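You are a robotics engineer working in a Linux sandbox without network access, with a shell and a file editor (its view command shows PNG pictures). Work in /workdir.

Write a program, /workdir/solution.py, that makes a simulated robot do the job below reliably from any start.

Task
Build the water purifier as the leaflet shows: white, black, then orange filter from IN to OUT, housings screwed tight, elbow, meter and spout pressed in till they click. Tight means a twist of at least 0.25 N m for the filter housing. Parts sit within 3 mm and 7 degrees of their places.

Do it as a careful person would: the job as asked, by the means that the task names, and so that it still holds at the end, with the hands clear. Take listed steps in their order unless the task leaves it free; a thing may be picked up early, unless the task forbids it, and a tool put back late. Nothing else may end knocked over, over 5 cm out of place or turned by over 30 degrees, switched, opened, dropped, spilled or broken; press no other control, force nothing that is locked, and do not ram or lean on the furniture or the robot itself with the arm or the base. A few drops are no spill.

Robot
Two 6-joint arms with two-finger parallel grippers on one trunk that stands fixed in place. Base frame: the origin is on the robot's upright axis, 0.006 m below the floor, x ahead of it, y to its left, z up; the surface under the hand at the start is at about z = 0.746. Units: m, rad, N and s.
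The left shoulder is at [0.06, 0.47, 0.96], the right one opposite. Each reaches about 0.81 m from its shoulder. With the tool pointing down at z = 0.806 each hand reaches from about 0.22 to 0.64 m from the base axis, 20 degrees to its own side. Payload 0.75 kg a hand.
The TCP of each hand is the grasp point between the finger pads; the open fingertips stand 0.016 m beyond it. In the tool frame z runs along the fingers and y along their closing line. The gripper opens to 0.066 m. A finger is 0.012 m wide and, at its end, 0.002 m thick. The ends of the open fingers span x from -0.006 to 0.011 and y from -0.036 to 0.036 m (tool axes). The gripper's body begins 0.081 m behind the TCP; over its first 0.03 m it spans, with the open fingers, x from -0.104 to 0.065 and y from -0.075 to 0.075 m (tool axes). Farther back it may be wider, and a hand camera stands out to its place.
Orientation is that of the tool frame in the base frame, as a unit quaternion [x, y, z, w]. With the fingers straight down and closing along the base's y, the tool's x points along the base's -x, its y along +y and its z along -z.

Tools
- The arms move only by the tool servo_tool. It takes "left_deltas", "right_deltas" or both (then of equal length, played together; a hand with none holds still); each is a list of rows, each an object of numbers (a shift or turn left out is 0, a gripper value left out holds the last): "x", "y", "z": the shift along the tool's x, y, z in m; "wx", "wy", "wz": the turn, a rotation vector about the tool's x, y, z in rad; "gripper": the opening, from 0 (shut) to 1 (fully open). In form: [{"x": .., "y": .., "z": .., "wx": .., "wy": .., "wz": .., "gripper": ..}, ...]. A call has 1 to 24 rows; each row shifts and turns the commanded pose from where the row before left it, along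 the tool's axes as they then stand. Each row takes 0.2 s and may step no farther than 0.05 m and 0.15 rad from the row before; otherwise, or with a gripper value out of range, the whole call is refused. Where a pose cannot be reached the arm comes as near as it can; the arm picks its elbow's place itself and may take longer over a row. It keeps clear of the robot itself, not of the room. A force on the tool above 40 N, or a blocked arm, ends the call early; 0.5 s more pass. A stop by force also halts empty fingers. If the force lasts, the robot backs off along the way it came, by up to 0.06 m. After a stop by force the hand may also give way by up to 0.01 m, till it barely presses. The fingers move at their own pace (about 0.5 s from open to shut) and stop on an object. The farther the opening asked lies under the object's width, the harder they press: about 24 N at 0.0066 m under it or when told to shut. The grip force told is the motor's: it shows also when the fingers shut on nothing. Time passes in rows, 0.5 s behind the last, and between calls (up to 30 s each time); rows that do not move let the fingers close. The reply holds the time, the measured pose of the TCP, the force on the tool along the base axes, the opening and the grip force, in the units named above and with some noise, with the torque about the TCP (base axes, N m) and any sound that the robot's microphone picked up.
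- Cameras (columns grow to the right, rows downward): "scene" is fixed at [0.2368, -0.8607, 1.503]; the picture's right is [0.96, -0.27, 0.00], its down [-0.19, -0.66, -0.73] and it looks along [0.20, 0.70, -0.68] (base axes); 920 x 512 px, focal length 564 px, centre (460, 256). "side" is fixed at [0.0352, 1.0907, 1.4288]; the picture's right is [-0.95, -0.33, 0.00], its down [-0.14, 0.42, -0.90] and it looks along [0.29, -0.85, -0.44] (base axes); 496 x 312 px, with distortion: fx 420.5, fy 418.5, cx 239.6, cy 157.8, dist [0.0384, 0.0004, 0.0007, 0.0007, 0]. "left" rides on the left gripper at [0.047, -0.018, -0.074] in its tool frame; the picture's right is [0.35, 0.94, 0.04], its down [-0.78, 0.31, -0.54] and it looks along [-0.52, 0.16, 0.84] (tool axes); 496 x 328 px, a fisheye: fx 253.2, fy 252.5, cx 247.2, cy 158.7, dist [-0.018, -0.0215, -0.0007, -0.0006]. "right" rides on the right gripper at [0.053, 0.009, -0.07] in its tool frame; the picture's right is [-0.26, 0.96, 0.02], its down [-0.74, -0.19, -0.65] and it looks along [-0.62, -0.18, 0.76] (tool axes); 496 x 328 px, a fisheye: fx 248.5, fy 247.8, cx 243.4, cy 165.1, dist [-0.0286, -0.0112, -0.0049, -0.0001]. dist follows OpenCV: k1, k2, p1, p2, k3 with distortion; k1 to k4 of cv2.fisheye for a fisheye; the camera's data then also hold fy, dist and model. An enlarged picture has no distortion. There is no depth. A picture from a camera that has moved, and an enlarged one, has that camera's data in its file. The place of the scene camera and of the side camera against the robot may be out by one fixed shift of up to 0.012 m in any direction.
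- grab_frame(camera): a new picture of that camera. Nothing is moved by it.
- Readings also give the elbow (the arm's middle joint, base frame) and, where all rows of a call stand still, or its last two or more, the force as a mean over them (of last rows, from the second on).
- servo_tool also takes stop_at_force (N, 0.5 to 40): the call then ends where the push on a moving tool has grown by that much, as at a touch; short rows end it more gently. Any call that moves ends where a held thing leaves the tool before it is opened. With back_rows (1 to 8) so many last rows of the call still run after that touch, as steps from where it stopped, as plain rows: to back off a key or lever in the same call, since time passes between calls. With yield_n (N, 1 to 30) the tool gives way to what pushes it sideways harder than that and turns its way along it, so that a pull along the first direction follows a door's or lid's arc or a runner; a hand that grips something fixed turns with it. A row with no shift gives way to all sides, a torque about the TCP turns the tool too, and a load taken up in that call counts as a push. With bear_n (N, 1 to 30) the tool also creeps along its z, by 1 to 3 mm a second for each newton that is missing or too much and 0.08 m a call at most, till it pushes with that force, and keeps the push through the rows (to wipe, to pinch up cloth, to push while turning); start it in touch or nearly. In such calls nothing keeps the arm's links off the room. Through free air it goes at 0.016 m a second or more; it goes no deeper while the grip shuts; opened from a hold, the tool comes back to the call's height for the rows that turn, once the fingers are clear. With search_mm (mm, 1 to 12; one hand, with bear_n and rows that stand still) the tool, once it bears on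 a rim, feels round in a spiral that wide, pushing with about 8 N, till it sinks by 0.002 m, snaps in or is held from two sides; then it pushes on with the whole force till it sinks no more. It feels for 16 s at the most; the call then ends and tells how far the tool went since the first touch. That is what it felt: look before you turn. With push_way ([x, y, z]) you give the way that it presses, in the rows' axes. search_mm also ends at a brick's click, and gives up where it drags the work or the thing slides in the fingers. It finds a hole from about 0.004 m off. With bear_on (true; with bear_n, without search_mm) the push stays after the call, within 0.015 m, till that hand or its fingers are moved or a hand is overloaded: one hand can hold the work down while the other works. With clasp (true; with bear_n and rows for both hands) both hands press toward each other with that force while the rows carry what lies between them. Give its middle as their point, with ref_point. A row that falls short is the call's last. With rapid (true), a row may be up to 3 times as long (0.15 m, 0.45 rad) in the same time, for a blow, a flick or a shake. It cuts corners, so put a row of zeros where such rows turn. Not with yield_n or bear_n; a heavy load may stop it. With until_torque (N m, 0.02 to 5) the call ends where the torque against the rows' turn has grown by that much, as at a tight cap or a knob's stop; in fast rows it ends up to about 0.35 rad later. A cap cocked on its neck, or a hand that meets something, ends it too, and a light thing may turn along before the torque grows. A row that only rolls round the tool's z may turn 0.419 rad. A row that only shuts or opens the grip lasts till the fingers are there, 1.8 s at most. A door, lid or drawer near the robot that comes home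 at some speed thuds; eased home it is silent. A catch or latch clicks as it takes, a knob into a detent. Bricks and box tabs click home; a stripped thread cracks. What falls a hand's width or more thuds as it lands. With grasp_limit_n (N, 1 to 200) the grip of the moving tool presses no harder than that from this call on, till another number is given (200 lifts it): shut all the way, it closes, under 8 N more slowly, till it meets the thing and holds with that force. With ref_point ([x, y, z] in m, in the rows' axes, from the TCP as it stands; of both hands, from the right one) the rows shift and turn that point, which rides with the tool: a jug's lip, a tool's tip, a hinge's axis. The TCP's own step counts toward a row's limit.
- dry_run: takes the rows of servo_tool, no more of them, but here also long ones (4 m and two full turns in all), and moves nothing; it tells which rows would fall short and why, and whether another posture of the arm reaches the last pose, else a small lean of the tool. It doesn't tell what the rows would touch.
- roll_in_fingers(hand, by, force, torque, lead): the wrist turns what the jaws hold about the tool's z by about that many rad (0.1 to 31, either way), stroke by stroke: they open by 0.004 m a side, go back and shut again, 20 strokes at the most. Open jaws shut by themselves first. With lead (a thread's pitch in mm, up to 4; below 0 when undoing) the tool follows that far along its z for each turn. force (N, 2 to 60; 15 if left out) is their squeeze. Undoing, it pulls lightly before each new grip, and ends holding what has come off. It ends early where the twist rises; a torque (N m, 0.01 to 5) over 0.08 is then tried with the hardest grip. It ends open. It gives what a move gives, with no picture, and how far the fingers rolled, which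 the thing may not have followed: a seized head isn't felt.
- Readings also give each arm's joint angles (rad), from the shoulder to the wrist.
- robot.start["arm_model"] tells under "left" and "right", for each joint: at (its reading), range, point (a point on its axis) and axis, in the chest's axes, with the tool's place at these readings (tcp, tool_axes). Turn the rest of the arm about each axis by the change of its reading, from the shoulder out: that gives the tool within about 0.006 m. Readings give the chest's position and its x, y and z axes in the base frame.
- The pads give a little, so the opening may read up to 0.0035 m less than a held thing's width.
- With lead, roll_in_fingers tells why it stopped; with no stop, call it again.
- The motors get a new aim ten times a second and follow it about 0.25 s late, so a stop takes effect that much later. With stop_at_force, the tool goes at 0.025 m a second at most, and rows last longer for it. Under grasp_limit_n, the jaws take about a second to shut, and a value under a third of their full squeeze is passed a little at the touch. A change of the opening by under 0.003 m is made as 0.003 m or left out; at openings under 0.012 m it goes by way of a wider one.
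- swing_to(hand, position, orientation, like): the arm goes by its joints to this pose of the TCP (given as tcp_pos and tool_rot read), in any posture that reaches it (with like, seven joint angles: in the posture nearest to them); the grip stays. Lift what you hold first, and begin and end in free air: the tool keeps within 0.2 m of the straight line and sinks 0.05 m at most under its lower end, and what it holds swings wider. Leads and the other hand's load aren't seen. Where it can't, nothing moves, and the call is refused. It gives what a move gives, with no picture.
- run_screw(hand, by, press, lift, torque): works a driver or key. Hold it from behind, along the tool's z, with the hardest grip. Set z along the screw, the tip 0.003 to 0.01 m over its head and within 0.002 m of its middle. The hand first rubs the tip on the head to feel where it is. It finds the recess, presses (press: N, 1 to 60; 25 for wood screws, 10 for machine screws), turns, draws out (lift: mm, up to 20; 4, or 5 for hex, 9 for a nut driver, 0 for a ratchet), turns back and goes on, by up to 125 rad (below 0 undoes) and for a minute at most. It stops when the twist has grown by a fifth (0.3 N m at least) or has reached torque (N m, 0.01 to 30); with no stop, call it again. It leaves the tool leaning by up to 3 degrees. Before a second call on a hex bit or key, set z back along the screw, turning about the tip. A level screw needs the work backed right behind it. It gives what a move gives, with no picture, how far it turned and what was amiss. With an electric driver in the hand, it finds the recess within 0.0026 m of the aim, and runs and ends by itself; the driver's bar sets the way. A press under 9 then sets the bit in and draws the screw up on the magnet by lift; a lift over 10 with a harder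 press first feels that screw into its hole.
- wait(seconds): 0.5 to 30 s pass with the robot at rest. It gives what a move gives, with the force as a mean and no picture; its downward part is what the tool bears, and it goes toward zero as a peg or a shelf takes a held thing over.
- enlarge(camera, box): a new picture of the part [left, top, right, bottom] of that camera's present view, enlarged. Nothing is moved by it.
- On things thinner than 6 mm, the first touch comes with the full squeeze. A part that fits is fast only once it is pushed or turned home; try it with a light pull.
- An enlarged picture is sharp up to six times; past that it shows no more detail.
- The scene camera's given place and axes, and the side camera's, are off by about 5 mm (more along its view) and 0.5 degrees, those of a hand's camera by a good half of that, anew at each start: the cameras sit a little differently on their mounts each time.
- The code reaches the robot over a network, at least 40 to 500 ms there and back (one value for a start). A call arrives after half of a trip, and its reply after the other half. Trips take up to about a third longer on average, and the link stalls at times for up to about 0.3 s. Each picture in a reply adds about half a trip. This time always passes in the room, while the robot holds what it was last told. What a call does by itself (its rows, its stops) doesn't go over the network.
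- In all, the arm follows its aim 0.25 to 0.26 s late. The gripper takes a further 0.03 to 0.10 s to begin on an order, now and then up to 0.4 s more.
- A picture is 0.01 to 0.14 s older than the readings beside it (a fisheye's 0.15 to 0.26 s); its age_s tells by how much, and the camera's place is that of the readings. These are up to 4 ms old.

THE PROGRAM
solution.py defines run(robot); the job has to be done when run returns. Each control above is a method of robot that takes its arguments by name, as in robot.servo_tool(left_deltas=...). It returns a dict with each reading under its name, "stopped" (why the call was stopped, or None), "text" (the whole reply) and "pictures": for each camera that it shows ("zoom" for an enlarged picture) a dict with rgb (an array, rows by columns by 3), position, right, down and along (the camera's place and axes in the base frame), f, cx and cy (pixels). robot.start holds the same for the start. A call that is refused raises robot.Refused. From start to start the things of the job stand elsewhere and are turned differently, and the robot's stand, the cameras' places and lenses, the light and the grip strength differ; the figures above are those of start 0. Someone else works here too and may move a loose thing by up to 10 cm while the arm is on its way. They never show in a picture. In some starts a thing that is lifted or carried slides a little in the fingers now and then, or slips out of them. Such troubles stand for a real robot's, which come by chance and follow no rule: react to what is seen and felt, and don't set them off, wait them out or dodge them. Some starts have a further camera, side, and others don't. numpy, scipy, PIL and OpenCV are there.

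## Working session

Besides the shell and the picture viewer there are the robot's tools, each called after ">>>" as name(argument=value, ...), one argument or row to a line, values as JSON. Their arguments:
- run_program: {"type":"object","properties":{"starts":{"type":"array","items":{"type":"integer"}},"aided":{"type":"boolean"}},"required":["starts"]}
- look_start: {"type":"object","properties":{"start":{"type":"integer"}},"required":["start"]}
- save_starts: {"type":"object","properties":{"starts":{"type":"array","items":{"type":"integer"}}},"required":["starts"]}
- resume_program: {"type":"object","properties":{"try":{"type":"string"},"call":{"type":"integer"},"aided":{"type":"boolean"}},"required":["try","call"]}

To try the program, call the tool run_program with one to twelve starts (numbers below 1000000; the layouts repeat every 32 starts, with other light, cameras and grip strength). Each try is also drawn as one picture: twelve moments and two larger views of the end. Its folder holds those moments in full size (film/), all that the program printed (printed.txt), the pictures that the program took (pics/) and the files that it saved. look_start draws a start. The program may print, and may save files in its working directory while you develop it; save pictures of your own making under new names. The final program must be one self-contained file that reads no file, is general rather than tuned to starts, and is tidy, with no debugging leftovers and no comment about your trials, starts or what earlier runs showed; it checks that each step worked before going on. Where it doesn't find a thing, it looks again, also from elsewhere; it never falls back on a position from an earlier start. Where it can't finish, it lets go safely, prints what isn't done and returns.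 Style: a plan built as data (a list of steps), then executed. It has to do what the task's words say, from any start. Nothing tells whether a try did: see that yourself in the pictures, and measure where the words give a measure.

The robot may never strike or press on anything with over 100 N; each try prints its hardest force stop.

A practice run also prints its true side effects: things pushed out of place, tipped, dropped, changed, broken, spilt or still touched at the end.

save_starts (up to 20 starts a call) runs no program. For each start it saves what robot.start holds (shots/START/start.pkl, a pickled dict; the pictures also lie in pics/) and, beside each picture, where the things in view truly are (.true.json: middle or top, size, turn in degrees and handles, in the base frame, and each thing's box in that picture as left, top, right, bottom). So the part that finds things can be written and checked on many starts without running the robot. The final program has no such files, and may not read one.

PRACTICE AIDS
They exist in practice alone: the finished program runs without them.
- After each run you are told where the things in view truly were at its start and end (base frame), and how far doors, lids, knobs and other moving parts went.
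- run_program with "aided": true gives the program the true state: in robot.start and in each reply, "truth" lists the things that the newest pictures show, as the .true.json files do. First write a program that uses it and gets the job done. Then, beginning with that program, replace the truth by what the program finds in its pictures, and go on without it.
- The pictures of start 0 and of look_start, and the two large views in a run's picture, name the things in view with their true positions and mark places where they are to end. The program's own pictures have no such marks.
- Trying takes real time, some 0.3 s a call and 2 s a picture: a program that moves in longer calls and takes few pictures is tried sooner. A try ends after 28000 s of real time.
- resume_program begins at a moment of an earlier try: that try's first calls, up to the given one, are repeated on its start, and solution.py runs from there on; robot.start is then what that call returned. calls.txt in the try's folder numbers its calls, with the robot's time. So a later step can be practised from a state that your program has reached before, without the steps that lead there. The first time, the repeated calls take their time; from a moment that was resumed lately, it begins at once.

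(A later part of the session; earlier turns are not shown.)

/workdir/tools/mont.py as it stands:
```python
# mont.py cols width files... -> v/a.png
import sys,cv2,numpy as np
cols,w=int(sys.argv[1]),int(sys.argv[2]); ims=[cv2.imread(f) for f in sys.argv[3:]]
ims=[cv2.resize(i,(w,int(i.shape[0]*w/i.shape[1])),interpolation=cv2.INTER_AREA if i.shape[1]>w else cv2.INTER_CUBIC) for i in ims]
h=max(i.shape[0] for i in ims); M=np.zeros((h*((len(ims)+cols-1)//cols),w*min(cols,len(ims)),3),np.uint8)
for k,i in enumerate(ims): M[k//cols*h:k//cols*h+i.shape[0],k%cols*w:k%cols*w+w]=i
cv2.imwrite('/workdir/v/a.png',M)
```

>>> run_program(
  starts=[216,217,218,219,220,221,222,223],
)

```text
start 216: the program ran to its end; ended at 2328 s after 1180 calls; force stops 0; side effects: none; picture: runs/056_start216/film.png
truly, at the start (base frame, m): sealing ring middle [0.379, -0.066, 0.748], turned -124.0 degrees; white filter middle [0.659, -0.18, 0.779], turned 119.0 degrees; filter plug middle [0.513, -0.366, 0.74], turned -54.0 degrees; sealing ring middle [0.356, -0.155, 0.748], turned -103.0 degrees; black filter middle [0.632, -0.335, 0.779], turned 59.0 degrees; filter plug middle [0.346, -0.315, 0.74], turned 128.0 degrees; sealing ring middle [0.333, -0.24, 0.748], turned -102.0 degrees; orange filter middle [0.511, -0.578, 0.779], turned -131.0 degrees; filter plug middle [0.342, -0.459, 0.74], turned -56.0 degrees; inlet strainer middle [0.424, -0.127, 0.74], turned -115.0 degrees; flow restrictor middle [0.4, -0.339, 0.74], turned -169.0 degrees; filter housing middle [0.597, 0.12, 0.761], turned -76.0 degrees; filter housing middle [0.383, 0.311, 0.761], turned 109.0 degrees; filter housing middle [0.534, 0.277, 0.761], turned -4.0 degrees; inlet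 elbow middle [0.465, 0.146, 0.741], turned 60.0 degrees; pressure meter middle [0.329, 0.206, 0.752], turned -72.0 degrees
truly, at the end (base frame, m): sealing ring middle [0.546, -0.076, 0.764], turned -109.0 degrees; white filter middle [0.546, -0.077, 0.825], turned 94.0 degrees; filter plug middle [0.546, -0.077, 0.873], turned -108.0 degrees; sealing ring middle [0.54, -0.165, 0.764], turned -28.0 degrees; black filter middle [0.54, -0.166, 0.825], turned 163.0 degrees; filter plug middle [0.539, -0.166, 0.873], turned -66.0 degrees; sealing ring middle [0.533, -0.255, 0.764], turned -16.0 degrees; orange filter middle [0.533, -0.256, 0.825], turned -95.0 degrees; filter plug middle [0.533, -0.256, 0.873], turned 70.0 degrees; inlet strainer middle [0.471, -0.036, 0.77], turned -74.0 degrees; flow restrictor middle [0.452, -0.285, 0.77], turned -6.0 degrees; filter housing middle [0.533, -0.256, 0.828], turned 116.0 degrees; filter housing middle [0.54, -0.166, 0.828], turned 135.0 degrees; filter housing middle [0.546, -0.076, 0.828], turned 165.0 degrees; inlet elbow middle [0.471, -0.029, 0.808], turned -94.0 degrees; pressure meter middle [0.465, -0.116, 0.784], turned 53.0 degrees
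The purifier is built.

start 217: the program ran to its end; ended at 2248 s after 1308 calls; force stops 0; side effects: none; picture: runs/056_start217/film.png
truly, at the start (base frame, m): sealing ring middle [0.381, -0.02, 0.762], turned -101.0 degrees; white filter middle [0.455, -0.448, 0.793], turned 107.0 degrees; filter plug middle [0.38, -0.46, 0.754], turned 95.0 degrees; sealing ring middle [0.361, -0.113, 0.762], turned 74.0 degrees; black filter middle [0.457, -0.377, 0.793], turned 67.0 degrees; filter plug middle [0.474, -0.286, 0.754], turned 59.0 degrees; sealing ring middle [0.342, -0.205, 0.762], turned 79.0 degrees; orange filter middle [0.386, -0.315, 0.793], turned 29.0 degrees; filter plug middle [0.356, 0.158, 0.754], turned 27.0 degrees; inlet strainer middle [0.626, -0.252, 0.754], turned -18.0 degrees; flow restrictor middle [0.309, -0.293, 0.754], turned -12.0 degrees; filter housing middle [0.584, 0.186, 0.775], turned 0.0 degrees; filter housing middle [0.645, 0.308, 0.775], turned 37.0 degrees; filter housing middle [0.498, 0.417, 0.775], turned -27.0 degrees; inlet elbow middle [0.39, 0.315, 0.754], turned 103.0 degrees; pressure meter middle [0.496, 0.342, 0.766], turned 1.0 degrees
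truly, at the end (base frame, m): sealing ring middle [0.564, 0.009, 0.778], turned -66.0 degrees; white filter middle [0.565, 0.01, 0.839], turned 20.0 degrees; filter plug middle [0.549, -0.17, 0.887], turned -79.0 degrees; sealing ring middle [0.557, -0.079, 0.778], turned -93.0 degrees; black filter middle [0.557, -0.08, 0.839], turned 151.0 degrees; filter plug middle [0.556, -0.08, 0.887], turned -6.0 degrees; sealing ring middle [0.548, -0.17, 0.778], turned -116.0 degrees; orange filter middle [0.549, -0.17, 0.839], turned 73.0 degrees; filter plug middle [0.565, 0.011, 0.887], turned 121.0 degrees; flow restrictor middle [0.468, -0.197, 0.784], turned 123.0 degrees; filter housing middle [0.548, -0.17, 0.842], turned 127.0 degrees; filter housing middle [0.557, -0.08, 0.842], turned 145.0 degrees; filter housing middle [0.565, 0.009, 0.842], turned 104.0 degrees; inlet elbow middle [0.491, 0.058, 0.822], turned -95.0 degrees; pressure meter middle [0.483, -0.028, 0.798], turned 95.0 degrees; outlet spout middle [0.444, -0.195, 0.854], turned -97.0 degrees
The purifier is built.

start 218: the program ran to its end; ended at 2429 s after 1270 calls; force stops 0; side effects: none; picture: runs/056_start218/film.png
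truly, at the start (base frame, m): sealing ring middle [0.34, 0.315, 0.755], turned 93.0 degrees; white filter middle [0.396, -0.017, 0.786], turned 153.0 degrees; filter plug middle [0.417, -0.113, 0.747], turned -27.0 degrees; sealing ring middle [0.344, 0.229, 0.755], turned -111.0 degrees; black filter middle [0.542, -0.362, 0.786], turned 149.0 degrees; filter plug middle [0.598, -0.1, 0.747], turned -25.0 degrees; sealing ring middle [0.349, 0.142, 0.755], turned 72.0 degrees; orange filter middle [0.599, -0.153, 0.786], turned 128.0 degrees; filter plug middle [0.436, 0.438, 0.747], turned 153.0 degrees; inlet strainer middle [0.327, -0.266, 0.748], turned 159.0 degrees; flow restrictor middle [0.644, 0.089, 0.748], turned 120.0 degrees; filter housing middle [0.495, 0.672, 0.768], turned 52.0 degrees; filter housing middle [0.636, 0.377, 0.768], turned -1.0 degrees; filter housing middle [0.689, 0.585, 0.768], turned -155.0 degrees; inlet elbow middle [0.452, 0.348, 0.748], turned -112.0 degrees; pressure meter middle [0.635, 0.274, 0.76], turned 34.0 degrees
truly, at the end (base frame, m): sealing ring middle [0.528, 0.067, 0.771], turned -148.0 degrees; white filter middle [0.534, 0.247, 0.832], turned -49.0 degrees; sealing ring middle [0.534, 0.246, 0.771], turned -162.0 degrees; black filter middle [0.531, 0.157, 0.832], turned 25.0 degrees; filter plug middle [0.527, 0.067, 0.88], turned -37.0 degrees; sealing ring middle [0.531, 0.157, 0.771], turned -10.0 degrees; orange filter middle [0.528, 0.067, 0.832], turned 106.0 degrees; filter plug middle [0.534, 0.247, 0.88], turned 91.0 degrees; filter housing middle [0.531, 0.157, 0.835], turned -170.0 degrees; filter housing middle [0.534, 0.247, 0.835], turned 88.0 degrees; filter housing middle [0.528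, 0.067, 0.835], turned 161.0 degrees; inlet elbow middle [0.458, 0.292, 0.815], turned -92.0 degrees; pressure meter middle [0.455, 0.205, 0.792], turned 111.0 degrees; outlet spout middle [0.425, 0.036, 0.847], turned -92.0 degrees
The purifier is built.

start 219: the program ran to its end; ended at 1718 s after 1162 calls; force stops 0; side effects: none; picture: runs/056_start219/film.png
truly, at the start (base frame, m): sealing ring middle [0.32, 0.0, 0.753], turned 79.0 degrees; white filter middle [0.295, -0.332, 0.784], turned -42.0 degrees; filter plug middle [0.488, -0.338, 0.745], turned 15.0 degrees; sealing ring middle [0.303, -0.088, 0.753], turned 82.0 degrees; black filter middle [0.493, -0.565, 0.784], turned -35.0 degrees; filter plug middle [0.542, -0.234, 0.745], turned -48.0 degrees; sealing ring middle [0.287, -0.177, 0.753], turned -96.0 degrees; orange filter middle [0.413, -0.446, 0.784], turned 144.0 degrees; filter plug middle [0.356, -0.362, 0.745], turned -28.0 degrees; inlet strainer middle [0.453, -0.308, 0.745], turned 77.0 degrees; flow restrictor middle [0.536, 0.042, 0.745], turned -134.0 degrees; filter housing middle [0.524, 0.122, 0.766], turned 1.0 degrees; filter housing middle [0.691, 0.199, 0.766], turned 172.0 degrees; filter housing middle [0.479, 0.363, 0.766], turned 78.0 degrees; inlet elbow middle [0.607, 0.128, 0.745], turned -176.0 degrees; pressure meter middle [0.291, 0.386, 0.757], turned -140.0 degrees
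truly, at the end (base frame, m): sealing ring middle [0.48, 0.016, 0.769], turned 41.0 degrees; white filter middle [0.481, 0.017, 0.83], turned -154.0 degrees; filter plug middle [0.477, -0.165, 0.878], turned -77.0 degrees; sealing ring middle [0.477, -0.165, 0.769], turned -8.0 degrees; black filter middle [0.479, -0.074, 0.83], turned 115.0 degrees; filter plug middle [0.481, 0.017, 0.878], turned -109.0 degrees; sealing ring middle [0.479, -0.075, 0.769], turned 63.0 degrees; orange filter middle [0.478, -0.164, 0.83], turned -107.0 degrees; filter plug middle [0.478, -0.074, 0.878], turned -129.0 degrees; inlet strainer middle [0.403, 0.052, 0.775], turned -65.0 degrees; filter housing middle [0.48, 0.016, 0.833], turned 171.0 degrees; filter housing middle [0.477, -0.164, 0.833], turned 92.0 degrees; filter housing middle [0.479, -0.074, 0.833], turned 150.0 degrees; inlet elbow middle [0.403, 0.059, 0.813], turned -90.0 degrees; pressure meter middle [0.401, -0.028, 0.789], turned -20.0 degrees; outlet spout middle [0.375, -0.197, 0.845], turned -93.0 degrees
The purifier is built.

start 220: the program ran to its end; ended at 1690 s after 1171 calls; force stops 0; side effects: none; picture: runs/056_start220/film.png
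truly, at the start (base frame, m): sealing ring middle [0.354, -0.079, 0.748], turned -108.0 degrees; white filter middle [0.65, -0.209, 0.779], turned 87.0 degrees; filter plug middle [0.513, -0.417, 0.74], turned -66.0 degrees; sealing ring middle [0.357, -0.169, 0.748], turned 92.0 degrees; black filter middle [0.545, -0.452, 0.779], turned 108.0 degrees; filter plug middle [0.43, -0.388, 0.74], turned -58.0 degrees; sealing ring middle [0.359, -0.259, 0.748], turned 94.0 degrees; orange filter middle [0.394, -0.514, 0.779], turned -123.0 degrees; filter plug middle [0.639, -0.373, 0.74], turned -87.0 degrees; inlet strainer middle [0.328, -0.009, 0.741], turned 24.0 degrees; flow restrictor middle [0.535, -0.636, 0.741], turned 134.0 degrees; filter housing middle [0.649, 0.048, 0.762], turned -31.0 degrees; filter housing middle [0.342, 0.157, 0.762], turned -135.0 degrees; filter housing middle [0.436, 0.325, 0.762], turned 159.0 degrees; inlet elbow middle [0.595, 0.257, 0.742], turned 18.0 degrees; pressure meter middle [0.517, -0.016, 0.759], turned -46.0 degrees
truly, at the end (base frame, m): sealing ring middle [0.544, -0.176, 0.764], turned -19.0 degrees; white filter middle [0.546, -0.087, 0.826], turned 75.0 degrees; filter plug middle [0.546, -0.087, 0.874], turned 101.0 degrees; sealing ring middle [0.547, -0.086, 0.764], turned -75.0 degrees; black filter middle [0.544, -0.177, 0.826], turned -14.0 degrees; filter plug middle [0.544, -0.177, 0.874], turned -180.0 degrees; sealing ring middle [0.542, -0.267, 0.764], turned 121.0 degrees; orange filter middle [0.542, -0.267, 0.826], turned 33.0 degrees; filter plug middle [0.541, -0.267, 0.874], turned -69.0 degrees; inlet strainer middle [0.469, -0.05, 0.771], turned 38.0 degrees; filter housing middle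 [0.542, -0.267, 0.828], turned -133.0 degrees; filter housing middle [0.544, -0.177, 0.828], turned 17.0 degrees; filter housing middle [0.546, -0.087, 0.828], turned 109.0 degrees; inlet elbow middle [0.469, -0.043, 0.809], turned -91.0 degrees; pressure meter middle [0.467, -0.13, 0.785], turned -68.0 degrees; outlet spout middle [0.44, -0.299, 0.841], turned -93.0 degrees
The purifier is built.

start 221: the program ran to its end; ended at 1730 s after 1198 calls; force stops 0; side effects: none; picture: runs/056_start221/film.png
truly, at the start (base frame, m): sealing ring middle [0.362, -0.171, 0.75], turned -84.0 degrees; white filter middle [0.617, -0.377, 0.781], turned 147.0 degrees; filter plug middle [0.29, -0.512, 0.742], turned 170.0 degrees; sealing ring middle [0.37, -0.257, 0.75], turned -107.0 degrees; black filter middle [0.577, -0.449, 0.781], turned 110.0 degrees; filter plug middle [0.403, -0.472, 0.742], turned 14.0 degrees; sealing ring middle [0.38, -0.35, 0.75], turned -102.0 degrees; orange filter middle [0.59, -0.709, 0.781], turned 43.0 degrees; filter plug middle [0.402, -0.581, 0.742], turned 147.0 degrees; inlet strainer middle [0.581, -0.276, 0.743], turned -109.0 degrees; flow restrictor middle [0.3, -0.339, 0.743], turned -150.0 degrees; filter housing middle [0.612, 0.074, 0.764], turned -85.0 degrees; filter housing middle [0.469, 0.11, 0.764], turned -27.0 degrees; filter housing middle [0.304, 0.18, 0.764], turned 23.0 degrees; inlet elbow middle [0.437, -0.018, 0.744], turned -14.0 degrees; pressure meter middle [0.494, 0.243, 0.755], turned 144.0 degrees
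truly, at the end (base frame, m): sealing ring middle [0.512, -0.253, 0.766], turned -3.0 degrees; white filter middle [0.509, -0.163, 0.828], turned 153.0 degrees; filter plug middle [0.515, -0.342, 0.876], turned 42.0 degrees; sealing ring middle [0.509, -0.163, 0.766], turned -88.0 degrees; black filter middle [0.512, -0.253, 0.828], turned -13.0 degrees; filter plug middle [0.509, -0.163, 0.876], turned -105.0 degrees; sealing ring middle [0.515, -0.344, 0.766], turned -53.0 degrees; orange filter middle [0.515, -0.343, 0.828], turned -54.0 degrees; filter plug middle [0.511, -0.254, 0.876], turned 170.0 degrees; flow restrictor middle [0.438, -0.38, 0.773], turned 3.0 degrees; filter housing middle [0.515, -0.343, 0.83], turned -159.0 degrees; filter housing middle [0.509, -0.163, 0.83], turned -107.0 degrees; filter housing middle [0.512, -0.253, 0.83], turned -168.0 degrees; inlet elbow middle [0.43, -0.124, 0.811], turned -88.0 degrees; pressure meter middle [0.433, -0.211, 0.787], turned 169.0 degrees; outlet spout middle [0.414, -0.382, 0.843], turned -87.0 degrees
The purifier is built.

start 222: the program ran to its end; ended at 1701 s after 1192 calls; force stops 0; side effects: none; picture: runs/056_start222/film.png
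truly, at the start (base frame, m): sealing ring middle [0.317, -0.096, 0.757], turned 95.0 degrees; white filter middle [0.614, -0.05, 0.788], turned 74.0 degrees; filter plug middle [0.481, -0.314, 0.749], turned 5.0 degrees; sealing ring middle [0.332, -0.185, 0.757], turned -84.0 degrees; black filter middle [0.637, -0.181, 0.788], turned -140.0 degrees; filter plug middle [0.407, -0.499, 0.749], turned 1.0 degrees; sealing ring middle [0.346, -0.275, 0.757], turned 99.0 degrees; orange filter middle [0.536, -0.403, 0.788], turned 75.0 degrees; filter plug middle [0.374, -0.456, 0.749], turned -164.0 degrees; inlet strainer middle [0.525, 0.305, 0.749], turned 141.0 degrees; flow restrictor middle [0.492, -0.389, 0.749], turned -134.0 degrees; filter housing middle [0.514, 0.144, 0.77], turned -171.0 degrees; filter housing middle [0.52, 0.419, 0.77], turned -124.0 degrees; filter housing middle [0.258, 0.227, 0.77], turned -118.0 degrees; inlet elbow middle [0.618, 0.23, 0.75], turned -110.0 degrees; pressure meter middle [0.611, 0.051, 0.761], turned 135.0 degrees
truly, at the end (base frame, m): sealing ring middle [0.504, -0.19, 0.773], turned 177.0 degrees; white filter middle [0.498, -0.011, 0.834], turned 116.0 degrees; filter plug middle [0.503, -0.19, 0.882], turned -44.0 degrees; sealing ring middle [0.499, -0.011, 0.773], turned 154.0 degrees; black filter middle [0.501, -0.101, 0.834], turned -179.0 degrees; filter plug middle [0.497, -0.011, 0.882], turned -107.0 degrees; sealing ring middle [0.501, -0.1, 0.773], turned -139.0 degrees; orange filter middle [0.503, -0.191, 0.834], turned -144.0 degrees; filter plug middle [0.5, -0.101, 0.882], turned 17.0 degrees; inlet strainer middle [0.418, 0.022, 0.779], turned -103.0 degrees; flow restrictor middle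 [0.427, -0.228, 0.779], turned 16.0 degrees; filter housing middle [0.498, -0.011, 0.837], turned 109.0 degrees; filter housing middle [0.501, -0.1, 0.837], turned 167.0 degrees; filter housing middle [0.504, -0.19, 0.837], turned -55.0 degrees; inlet elbow middle [0.419, 0.029, 0.817], turned -88.0 degrees; pressure meter middle [0.421, -0.058, 0.794], turned 171.0 degrees
The purifier is built.

start 223: the program ran to its end; ended at 1860 s after 1113 calls; force stops 0; side effects: none; picture: runs/056_start223/film.png
truly, at the start (base frame, m): sealing ring middle [0.329, 0.085, 0.754], turned -81.0 degrees; white filter middle [0.245, -0.274, 0.785], turned 161.0 degrees; filter plug middle [0.573, -0.178, 0.746], turned 115.0 degrees; sealing ring middle [0.313, -0.003, 0.754], turned 75.0 degrees; black filter middle [0.424, -0.319, 0.785], turned -152.0 degrees; filter plug middle [0.655, -0.434, 0.746], turned -65.0 degrees; sealing ring middle [0.297, -0.092, 0.754], turned 79.0 degrees; orange filter middle [0.396, -0.231, 0.785], turned 158.0 degrees; filter plug middle [0.583, 0.047, 0.746], turned -57.0 degrees; inlet strainer middle [0.469, -0.33, 0.747], turned 22.0 degrees; flow restrictor middle [0.265, -0.174, 0.747], turned -62.0 degrees; filter housing middle [0.53, 0.156, 0.767], turned 148.0 degrees; filter housing middle [0.469, 0.279, 0.767], turned 5.0 degrees; filter housing middle [0.49, 0.389, 0.767], turned 5.0 degrees; inlet elbow middle [0.378, 0.421, 0.747], turned 172.0 degrees; pressure meter middle [0.634, 0.213, 0.759], turned -170.0 degrees
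truly, at the end (base frame, m): sealing ring middle [0.499, 0.052, 0.77], turned -138.0 degrees; white filter middle [0.499, 0.052, 0.831], turned 95.0 degrees; filter plug middle [0.499, 0.052, 0.88], turned 98.0 degrees; sealing ring middle [0.489, -0.037, 0.77], turned 97.0 degrees; black filter middle [0.49, -0.037, 0.831], turned 102.0 degrees; filter plug middle [0.49, -0.038, 0.88], turned -1.0 degrees; sealing ring middle [0.48, -0.127, 0.77], turned -91.0 degrees; orange filter middle [0.48, -0.127, 0.831], turned -28.0 degrees; filter plug middle [0.48, -0.126, 0.879], turned -35.0 degrees; inlet strainer middle [0.425, 0.095, 0.777], turned 104.0 degrees; flow restrictor middle [0.399, -0.153, 0.777], turned 128.0 degrees; filter housing middle [0.489, -0.037, 0.834], turned -7.0 degrees; filter housing middle [0.499, 0.052, 0.834], turned 84.0 degrees; filter housing middle [0.48, -0.127, 0.834], turned 175.0 degrees; inlet elbow middle [0.426, 0.102, 0.814], turned -95.0 degrees; pressure meter middle [0.416, 0.016, 0.791], turned -157.0 degrees
The purifier is built.
```

```bash
cd /workdir; cmp solution.py clean_056.py
```

```text
(no output)
```

>>> run_program(
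  starts=[224,225,226,227,228,229,230,231],
)

```text
start 224: the program ran to its end; ended at 1802 s after 1261 calls; force stops 0; side effects: none; picture: runs/057_start224/film.png
truly, at the start (base frame, m): sealing ring middle [0.335, -0.027, 0.763], turned 99.0 degrees; white filter middle [0.454, -0.326, 0.794], turned 52.0 degrees; filter plug middle [0.516, -0.413, 0.755], turned -53.0 degrees; sealing ring middle [0.346, -0.117, 0.763], turned 97.0 degrees; black filter middle [0.593, -0.472, 0.794], turned -7.0 degrees; filter plug middle [0.675, 0.083, 0.755], turned 20.0 degrees; sealing ring middle [0.356, -0.206, 0.763], turned -64.0 degrees; orange filter middle [0.416, -0.414, 0.794], turned 152.0 degrees; filter plug middle [0.47, -0.499, 0.755], turned 16.0 degrees; inlet strainer middle [0.565, -0.561, 0.755], turned -157.0 degrees; flow restrictor middle [0.316, -0.321, 0.755], turned 160.0 degrees; filter housing middle [0.669, 0.235, 0.776], turned 96.0 degrees; filter housing middle [0.4, 0.363, 0.776], turned -162.0 degrees; filter housing middle [0.514, 0.181, 0.776], turned -75.0 degrees; inlet elbow middle [0.361, 0.259, 0.755], turned 60.0 degrees; pressure meter middle [0.583, 0.075, 0.767], turned -111.0 degrees
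truly, at the end (base frame, m): sealing ring middle [0.548, -0.227, 0.779], turned -26.0 degrees; white filter middle [0.543, -0.047, 0.84], turned 155.0 degrees; filter plug middle [0.545, -0.137, 0.888], turned 28.0 degrees; sealing ring middle [0.545, -0.137, 0.779], turned -121.0 degrees; black filter middle [0.545, -0.137, 0.84], turned 56.0 degrees; filter plug middle [0.547, -0.227, 0.888], turned 80.0 degrees; sealing ring middle [0.543, -0.047, 0.779], turned 118.0 degrees; orange filter middle [0.548, -0.227, 0.84], turned 173.0 degrees; filter plug middle [0.543, -0.048, 0.888], turned -141.0 degrees; filter housing middle [0.548, -0.227, 0.843], turned 93.0 degrees; filter housing middle [0.543, -0.047, 0.843], turned 160.0 degrees; filter housing middle [0.545, -0.137, 0.843], turned -139.0 degrees; inlet elbow middle [0.464, -0.007, 0.823], turned -88.0 degrees; pressure meter middle [0.466, -0.094, 0.799], turned -139.0 degrees; outlet spout middle [0.447, -0.264, 0.855], turned -89.0 degrees
The purifier is built.

start 225: the program ran to its end; ended at 2172 s after 1432 calls; force stops 0; side effects: none; picture: runs/057_start225/film.png
truly, at the start (base frame, m): sealing ring middle [0.384, 0.002, 0.765], turned -91.0 degrees; white filter middle [0.662, -0.125, 0.796], turned -47.0 degrees; filter plug middle [0.575, -0.255, 0.757], turned -30.0 degrees; sealing ring middle [0.379, -0.088, 0.765], turned -98.0 degrees; black filter middle [0.618, -0.331, 0.796], turned -26.0 degrees; filter plug middle [0.685, 0.114, 0.757], turned -90.0 degrees; sealing ring middle [0.374, -0.178, 0.765], turned -112.0 degrees; orange filter middle [0.502, -0.285, 0.796], turned 15.0 degrees; filter plug middle [0.726, -0.428, 0.757], turned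 13.0 degrees; inlet strainer middle [0.457, -0.357, 0.757], turned 38.0 degrees; flow restrictor middle [0.501, -0.336, 0.757], turned 88.0 degrees; filter housing middle [0.66, 0.026, 0.778], turned 82.0 degrees; filter housing middle [0.462, 0.501, 0.778], turned 150.0 degrees; filter housing middle [0.524, 0.385, 0.778], turned 4.0 degrees; inlet elbow middle [0.347, 0.302, 0.758], turned 121.0 degrees; pressure meter middle [0.687, 0.398, 0.769], turned -3.0 degrees
truly, at the end (base frame, m): sealing ring middle [0.559, 0.074, 0.781], turned -145.0 degrees; white filter middle [0.559, 0.074, 0.842], turned -41.0 degrees; filter plug middle [0.558, 0.073, 0.89], turned -64.0 degrees; sealing ring middle [0.566, -0.016, 0.781], turned -62.0 degrees; black filter middle [0.567, -0.015, 0.842], turned -20.0 degrees; filter plug middle [0.575, -0.107, 0.891], turned -49.0 degrees; sealing ring middle [0.575, -0.106, 0.781], turned -100.0 degrees; orange filter middle [0.575, -0.106, 0.842], turned 158.0 degrees; filter plug middle [0.568, -0.015, 0.89], turned 10.0 degrees; inlet strainer middle [0.478, 0.102, 0.787], turned -157.0 degrees; flow restrictor middle [0.499, -0.147, 0.787], turned -97.0 degrees; filter housing middle [0.566, -0.016, 0.845], turned 125.0 degrees; filter housing middle [0.559, 0.074, 0.845], turned 95.0 degrees; filter housing middle [0.574, -0.106, 0.845], turned -155.0 degrees; inlet elbow middle [0.478, 0.109, 0.825], turned -84.0 degrees; pressure meter middle [0.485, 0.022, 0.802], turned 46.0 degrees
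The purifier is built.

start 226: the program ran to its end; ended at 1676 s after 1203 calls; force stops 0; side effects: none; picture: runs/057_start226/film.png
truly, at the start (base frame, m): sealing ring middle [0.348, 0.025, 0.748], turned 92.0 degrees; white filter middle [0.767, -0.32, 0.779], turned 42.0 degrees; filter plug middle [0.278, -0.112, 0.74], turned 29.0 degrees; sealing ring middle [0.352, -0.071, 0.748], turned -88.0 degrees; black filter middle [0.335, -0.256, 0.779], turned -70.0 degrees; filter plug middle [0.429, -0.449, 0.74], turned 171.0 degrees; sealing ring middle [0.353, -0.155, 0.748], turned 92.0 degrees; orange filter middle [0.489, -0.35, 0.779], turned 86.0 degrees; filter plug middle [0.413, -0.1, 0.74], turned -34.0 degrees; inlet strainer middle [0.454, -0.256, 0.74], turned 132.0 degrees; flow restrictor middle [0.519, -0.244, 0.74], turned -68.0 degrees; filter housing middle [0.351, 0.443, 0.761], turned 29.0 degrees; filter housing middle [0.538, 0.184, 0.761], turned -175.0 degrees; filter housing middle [0.607, 0.417, 0.761], turned -150.0 degrees; inlet elbow middle [0.527, 0.275, 0.741], turned -14.0 degrees; pressure meter middle [0.303, 0.191, 0.752], turned 84.0 degrees
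truly, at the end (base frame, m): sealing ring middle [0.521, 0.034, 0.764], turned 44.0 degrees; white filter middle [0.521, 0.034, 0.825], turned 64.0 degrees; filter plug middle [0.533, -0.146, 0.873], turned -58.0 degrees; sealing ring middle [0.534, -0.145, 0.764], turned -86.0 degrees; black filter middle [0.527, -0.056, 0.825], turned 68.0 degrees; filter plug middle [0.521, 0.033, 0.873], turned 25.0 degrees; sealing ring middle [0.527, -0.056, 0.764], turned -75.0 degrees; orange filter middle [0.533, -0.145, 0.825], turned 162.0 degrees; filter plug middle [0.526, -0.056, 0.873], turned 30.0 degrees; inlet strainer middle [0.441, 0.064, 0.77], turned 86.0 degrees; flow restrictor middle [0.457, -0.185, 0.77], turned -115.0 degrees; filter housing middle [0.527, -0.056, 0.828], turned -174.0 degrees; filter housing middle [0.521, 0.034, 0.828], turned 100.0 degrees; filter housing middle [0.533, -0.145, 0.828], turned -12.0 degrees; inlet elbow middle [0.44, 0.071, 0.808], turned -86.0 degrees; pressure meter middle [0.446, -0.016, 0.785], turned -161.0 degrees
The purifier is built.

start 227: the program ran to its end; ended at 1892 s after 1144 calls; force stops 0; side effects: none; picture: runs/057_start227/film.png
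truly, at the start (base frame, m): sealing ring middle [0.323, -0.09, 0.765], turned -86.0 degrees; white filter middle [0.424, -0.435, 0.796], turned -17.0 degrees; filter plug middle [0.467, -0.328, 0.757], turned -79.0 degrees; sealing ring middle [0.324, -0.177, 0.765], turned 71.0 degrees; black filter middle [0.644, -0.181, 0.796], turned 19.0 degrees; filter plug middle [0.496, -0.297, 0.757], turned 31.0 degrees; sealing ring middle [0.327, -0.265, 0.765], turned 92.0 degrees; orange filter middle [0.576, -0.345, 0.796], turned -93.0 degrees; filter plug middle [0.668, -0.335, 0.757], turned 20.0 degrees; inlet strainer middle [0.585, -0.109, 0.757], turned -106.0 degrees; flow restrictor middle [0.604, -0.267, 0.757], turned -158.0 degrees; filter housing middle [0.374, 0.369, 0.778], turned 157.0 degrees; filter housing middle [0.6, 0.188, 0.778], turned 62.0 degrees; filter housing middle [0.452, 0.257, 0.778], turned 12.0 degrees; inlet elbow middle [0.492, 0.127, 0.758], turned 112.0 degrees; pressure meter middle [0.505, 0.364, 0.769], turned 4.0 degrees
truly, at the end (base frame, m): sealing ring middle [0.516, -0.188, 0.781], turned 2.0 degrees; white filter middle [0.495, -0.008, 0.842], turned 158.0 degrees; filter plug middle [0.494, -0.008, 0.89], turned -71.0 degrees; sealing ring middle [0.495, -0.009, 0.781], turned -89.0 degrees; black filter middle [0.506, -0.097, 0.842], turned 56.0 degrees; filter plug middle [0.505, -0.097, 0.89], turned 38.0 degrees; sealing ring middle [0.507, -0.099, 0.781], turned -130.0 degrees; orange filter middle [0.516, -0.188, 0.842], turned -66.0 degrees; filter plug middle [0.515, -0.188, 0.89], turned 87.0 degrees; inlet strainer middle [0.413, 0.016, 0.787], turned -127.0 degrees; flow restrictor middle [0.443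, -0.232, 0.787], turned 120.0 degrees; filter housing middle [0.506, -0.098, 0.845], turned 158.0 degrees; filter housing middle [0.516, -0.188, 0.845], turned 84.0 degrees; filter housing middle [0.495, -0.009, 0.845], turned 111.0 degrees; inlet elbow middle [0.413, 0.024, 0.825], turned -83.0 degrees; pressure meter middle [0.423, -0.063, 0.801], turned 112.0 degrees
The purifier is built.

start 228: the program ran to its end; ended at 1749 s after 1133 calls; force stops 0; side effects: none; picture: runs/057_start228/film.png
truly, at the start (base frame, m): sealing ring middle [0.3, -0.055, 0.753], turned 102.0 degrees; white filter middle [0.503, -0.622, 0.784], turned -110.0 degrees; filter plug middle [0.499, -0.489, 0.745], turned 161.0 degrees; sealing ring middle [0.314, -0.148, 0.753], turned -103.0 degrees; black filter middle [0.42, -0.418, 0.784], turned -172.0 degrees; filter plug middle [0.245, -0.23, 0.745], turned 74.0 degrees; sealing ring middle [0.329, -0.234, 0.753], turned 95.0 degrees; orange filter middle [0.537, -0.334, 0.784], turned -136.0 degrees; filter plug middle [0.347, -0.322, 0.745], turned -168.0 degrees; inlet strainer middle [0.249, 0.06, 0.746], turned -166.0 degrees; flow restrictor middle [0.324, -0.511, 0.746], turned 4.0 degrees; filter housing middle [0.568, 0.115, 0.766], turned 127.0 degrees; filter housing middle [0.363, 0.386, 0.766], turned -84.0 degrees; filter housing middle [0.43, 0.106, 0.766], turned 130.0 degrees; inlet elbow middle [0.322, 0.252, 0.747], turned 156.0 degrees; pressure meter middle [0.258, 0.294, 0.758], turned 50.0 degrees
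truly, at the end (base frame, m): sealing ring middle [0.503, -0.216, 0.769], turned -178.0 degrees; white filter middle [0.487, -0.036, 0.83], turned 148.0 degrees; filter plug middle [0.495, -0.126, 0.879], turned -144.0 degrees; sealing ring middle [0.495, -0.127, 0.769], turned -69.0 degrees; black filter middle [0.494, -0.127, 0.83], turned 71.0 degrees; filter plug middle [0.504, -0.214, 0.879], turned 69.0 degrees; sealing ring middle [0.487, -0.037, 0.769], turned -86.0 degrees; orange filter middle [0.503, -0.216, 0.831], turned -81.0 degrees; filter plug middle [0.486, -0.036, 0.879], turned -73.0 degrees; inlet strainer middle [0.406, -0.009, 0.776], turned 94.0 degrees; flow restrictor middle [0.427, -0.258, 0.776], turned -177.0 degrees; filter housing middle [0.502, -0.216, 0.833], turned -74.0 degrees; filter housing middle [0.494, -0.127, 0.833], turned 146.0 degrees; filter housing middle [0.487, -0.037, 0.833], turned 95.0 degrees; inlet elbow middle [0.405, -0.002, 0.813], turned -84.0 degrees; pressure meter middle [0.413, -0.088, 0.79], turned 146.0 degrees
The purifier is built.

start 229: the program ran to its end; ended at 1930 s after 1223 calls; force stops 0; side effects: none; picture: runs/057_start229/film.png
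truly, at the start (base frame, m): sealing ring middle [0.288, 0.019, 0.76], turned -77.0 degrees; white filter middle [0.36, -0.308, 0.791], turned -105.0 degrees; filter plug middle [0.59, -0.313, 0.752], turned 13.0 degrees; sealing ring middle [0.31, -0.068, 0.76], turned -79.0 degrees; black filter middle [0.327, -0.412, 0.791], turned -60.0 degrees; filter plug middle [0.617, -0.452, 0.752], turned -28.0 degrees; sealing ring middle [0.332, -0.155, 0.76], turned 104.0 degrees; orange filter middle [0.509, -0.328, 0.791], turned -87.0 degrees; filter plug middle [0.612, -0.104, 0.752], turned -151.0 degrees; inlet strainer middle [0.597, -0.173, 0.753], turned -79.0 degrees; flow restrictor middle [0.527, 0.133, 0.753], turned 151.0 degrees; filter housing middle [0.595, 0.045, 0.773], turned -57.0 degrees; filter housing middle [0.404, 0.373, 0.773], turned 14.0 degrees; filter housing middle [0.711, 0.251, 0.773], turned -70.0 degrees; inlet elbow middle [0.329, 0.101, 0.753], turned -76.0 degrees; pressure meter middle [0.542, 0.215, 0.765], turned -55.0 degrees
truly, at the end (base frame, m): sealing ring middle [0.487, -0.002, 0.776], turned 13.0 degrees; white filter middle [0.486, -0.003, 0.838], turned 45.0 degrees; filter plug middle [0.486, -0.004, 0.886], turned 103.0 degrees; sealing ring middle [0.488, -0.092, 0.776], turned -50.0 degrees; black filter middle [0.488, -0.092, 0.837], turned 87.0 degrees; filter plug middle [0.487, -0.093, 0.886], turned 33.0 degrees; sealing ring middle [0.488, -0.182, 0.776], turned 176.0 degrees; orange filter middle [0.488, -0.182, 0.837], turned 163.0 degrees; filter plug middle [0.488, -0.182, 0.885], turned 129.0 degrees; inlet strainer middle [0.408, 0.032, 0.783], turned -99.0 degrees; flow restrictor middle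 [0.411, -0.218, 0.783], turned 87.0 degrees; filter housing middle [0.487, -0.092, 0.84], turned 151.0 degrees; filter housing middle [0.486, -0.002, 0.84], turned 100.0 degrees; filter housing middle [0.488, -0.182, 0.84], turned -76.0 degrees; inlet elbow middle [0.408, 0.039, 0.82], turned -90.0 degrees; pressure meter middle [0.409, -0.048, 0.797], turned 9.0 degrees
The purifier is built.

start 230: the program ran to its end; ended at 1770 s after 1229 calls; force stops 0; side effects: none; picture: runs/057_start230/film.png
truly, at the start (base frame, m): sealing ring middle [0.381, -0.022, 0.754], turned 105.0 degrees; white filter middle [0.618, -0.27, 0.785], turned 71.0 degrees; filter plug middle [0.405, -0.273, 0.746], turned -68.0 degrees; sealing ring middle [0.406, -0.114, 0.754], turned -76.0 degrees; black filter middle [0.453, -0.445, 0.785], turned -121.0 degrees; filter plug middle [0.526, -0.415, 0.746], turned -168.0 degrees; sealing ring middle [0.43, -0.201, 0.754], turned 105.0 degrees; orange filter middle [0.713, -0.117, 0.785], turned -107.0 degrees; filter plug middle [0.428, -0.35, 0.746], turned -54.0 degrees; inlet strainer middle [0.366, 0.348, 0.747], turned 93.0 degrees; flow restrictor middle [0.704, -0.559, 0.747], turned -149.0 degrees; filter housing middle [0.659, 0.136, 0.767], turned -65.0 degrees; filter housing middle [0.529, 0.211, 0.767], turned 101.0 degrees; filter housing middle [0.482, 0.408, 0.767], turned 66.0 degrees; inlet elbow middle [0.485, 0.114, 0.747], turned 137.0 degrees; pressure meter middle [0.718, 0.329, 0.759], turned 27.0 degrees
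truly, at the end (base frame, m): sealing ring middle [0.575, 0.012, 0.77], turned 121.0 degrees; white filter middle [0.575, 0.013, 0.832], turned 38.0 degrees; filter plug middle [0.585, -0.076, 0.88], turned 79.0 degrees; sealing ring middle [0.585, -0.077, 0.77], turned -76.0 degrees; black filter middle [0.585, -0.076, 0.831], turned 19.0 degrees; filter plug middle [0.575, 0.013, 0.88], turned -40.0 degrees; sealing ring middle [0.594, -0.166, 0.77], turned -85.0 degrees; orange filter middle [0.595, -0.165, 0.831], turned -93.0 degrees; filter plug middle [0.594, -0.165, 0.879], turned -178.0 degrees; inlet strainer middle [0.493, 0.039, 0.777], turned -137.0 degrees; flow restrictor middle [0.521, -0.209, 0.777], turned 3.0 degrees; filter housing middle [0.575, 0.013, 0.834], turned 122.0 degrees; filter housing middle [0.595, -0.166, 0.834], turned 25.0 degrees; filter housing middle [0.585, -0.076, 0.834], turned 155.0 degrees; inlet elbow middle [0.492, 0.047, 0.814], turned -84.0 degrees; pressure meter middle [0.502, -0.04, 0.791], turned -17.0 degrees
The purifier is built.

start 231: the program ran to its end; ended at 1661 s after 1111 calls; force stops 0; side effects: none; picture: runs/057_start231/film.png
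truly, at the start (base frame, m): sealing ring middle [0.329, -0.007, 0.76], turned -72.0 degrees; white filter middle [0.516, -0.571, 0.791], turned 61.0 degrees; filter plug middle [0.536, -0.264, 0.752], turned -168.0 degrees; sealing ring middle [0.327, -0.096, 0.76], turned -92.0 degrees; black filter middle [0.44, -0.246, 0.791], turned -58.0 degrees; filter plug middle [0.313, -0.328, 0.752], turned 52.0 degrees; sealing ring middle [0.326, -0.187, 0.76], turned 89.0 degrees; orange filter middle [0.601, -0.117, 0.791], turned -127.0 degrees; filter plug middle [0.462, -0.321, 0.752], turned -112.0 degrees; inlet strainer middle [0.287, -0.266, 0.752], turned 10.0 degrees; flow restrictor middle [0.372, 0.428, 0.752], turned 30.0 degrees; filter housing middle [0.534, 0.157, 0.773], turned -5.0 degrees; filter housing middle [0.553, 0.25, 0.773], turned -20.0 degrees; filter housing middle [0.438, 0.32, 0.773], turned 59.0 degrees; inlet elbow middle [0.351, 0.109, 0.753], turned -3.0 degrees; pressure meter middle [0.304, 0.371, 0.764], turned 23.0 degrees
truly, at the end (base frame, m): sealing ring middle [0.493, 0.038, 0.776], turned 35.0 degrees; white filter middle [0.493, 0.038, 0.837], turned -119.0 degrees; filter plug middle [0.493, 0.038, 0.885], turned 152.0 degrees; sealing ring middle [0.496, -0.143, 0.776], turned 119.0 degrees; black filter middle [0.495, -0.052, 0.837], turned 92.0 degrees; filter plug middle [0.496, -0.142, 0.885], turned -37.0 degrees; sealing ring middle [0.494, -0.052, 0.776], turned -81.0 degrees; orange filter middle [0.496, -0.143, 0.837], turned 153.0 degrees; filter plug middle [0.495, -0.052, 0.885], turned 89.0 degrees; inlet strainer middle [0.415, 0.071, 0.782], turned -141.0 degrees; flow restrictor middle [0.419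, -0.178, 0.782], turned 64.0 degrees; filter housing middle [0.493, 0.037, 0.84], turned -178.0 degrees; filter housing middle [0.496, -0.143, 0.84], turned -158.0 degrees; filter housing middle [0.494, -0.053, 0.84], turned 159.0 degrees; inlet elbow middle [0.414, 0.078, 0.82], turned -89.0 degrees; pressure meter middle [0.416, -0.009, 0.797], turned 142.0 degrees
The purifier is built.
```

```bash
cd /workdir; fs=""; for d in runs/056_start* runs/057_start*; do fs="$fs $d/pics/$(ls $d/pics | grep png | sort -n | tail -1)"; done; python3 tools/mont.py 6 250 $fs; cmp solution.py runs/057_start231/solution.py && echo same; grep -niE "truth|trial|debug|start [0-9]|runs/|open\(|pickle" solution.py
```

```text
same
```

View /workdir/v/a.png

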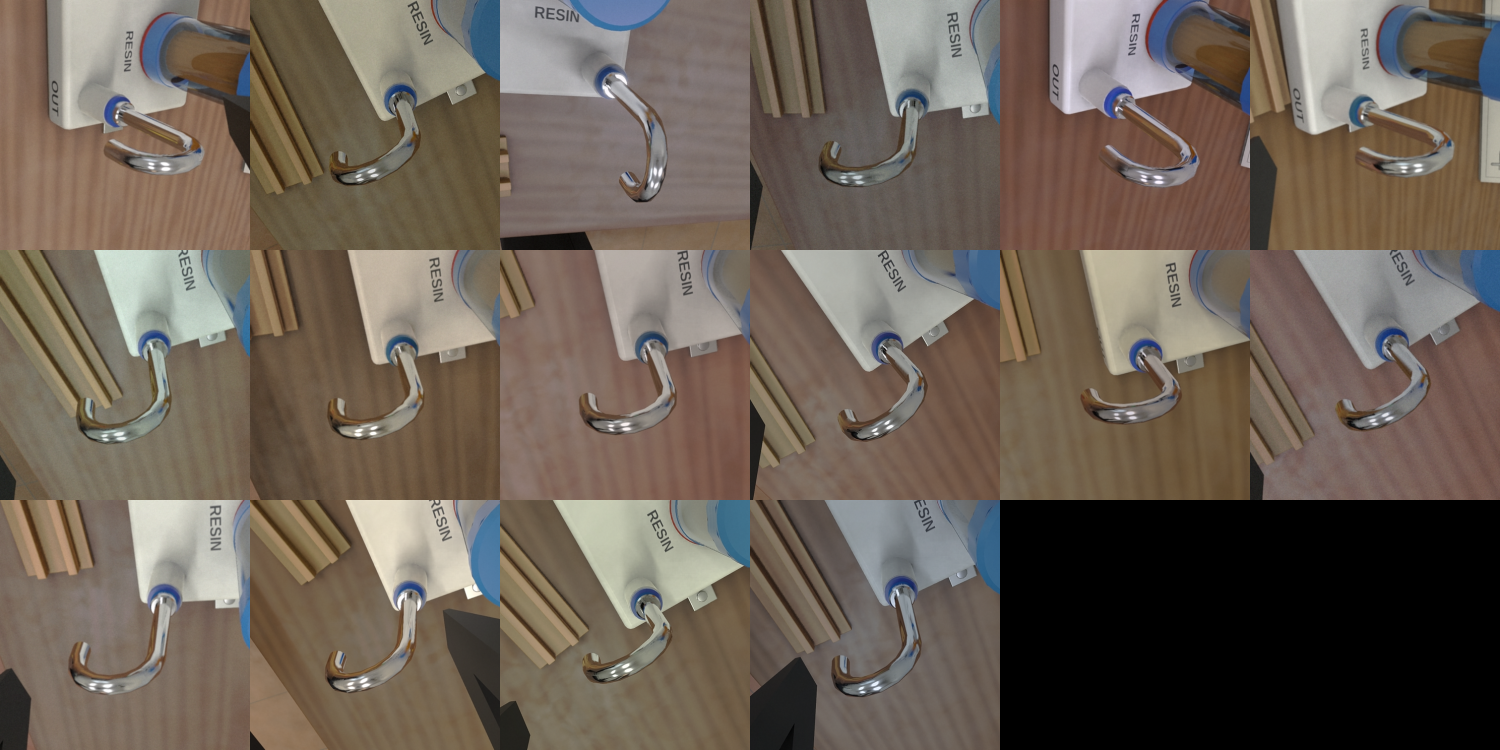

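```bash
cd /workdir && python3 tools/mont.py 2 800 $(for s in 056_start217 056_start218 056_start219 056_start220 056_start221 057_start224; do ls runs/$s/film/11*.png; done); for d in runs/056_start* runs/057_start*; do awk 'NF>4' $d/calls.txt | head -3 | sed "s|^|${d#runs/}: |"; done | cut -c1-150 | head -20
```

```text
(no output)
```

View /workdir/v/a.png

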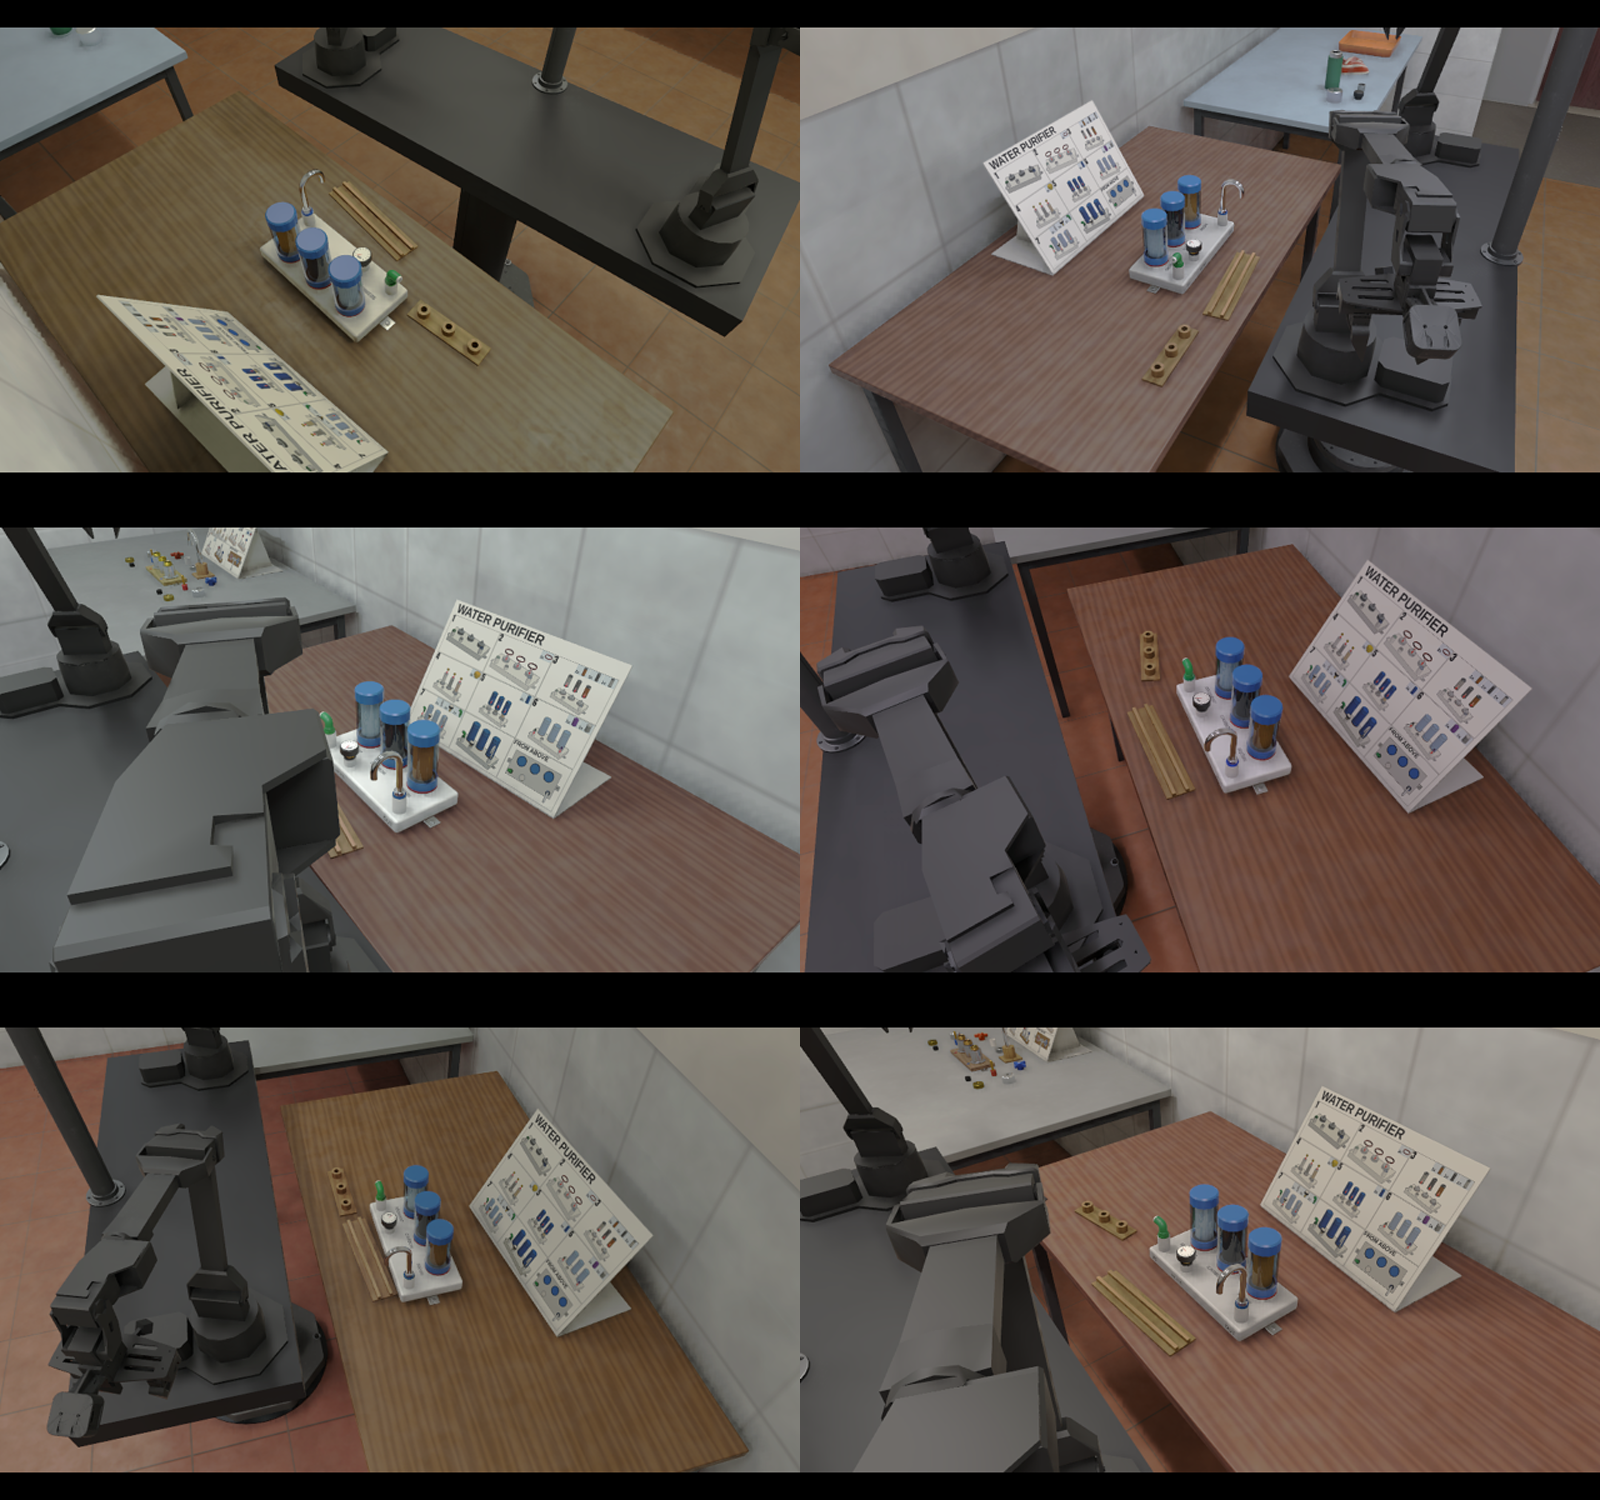

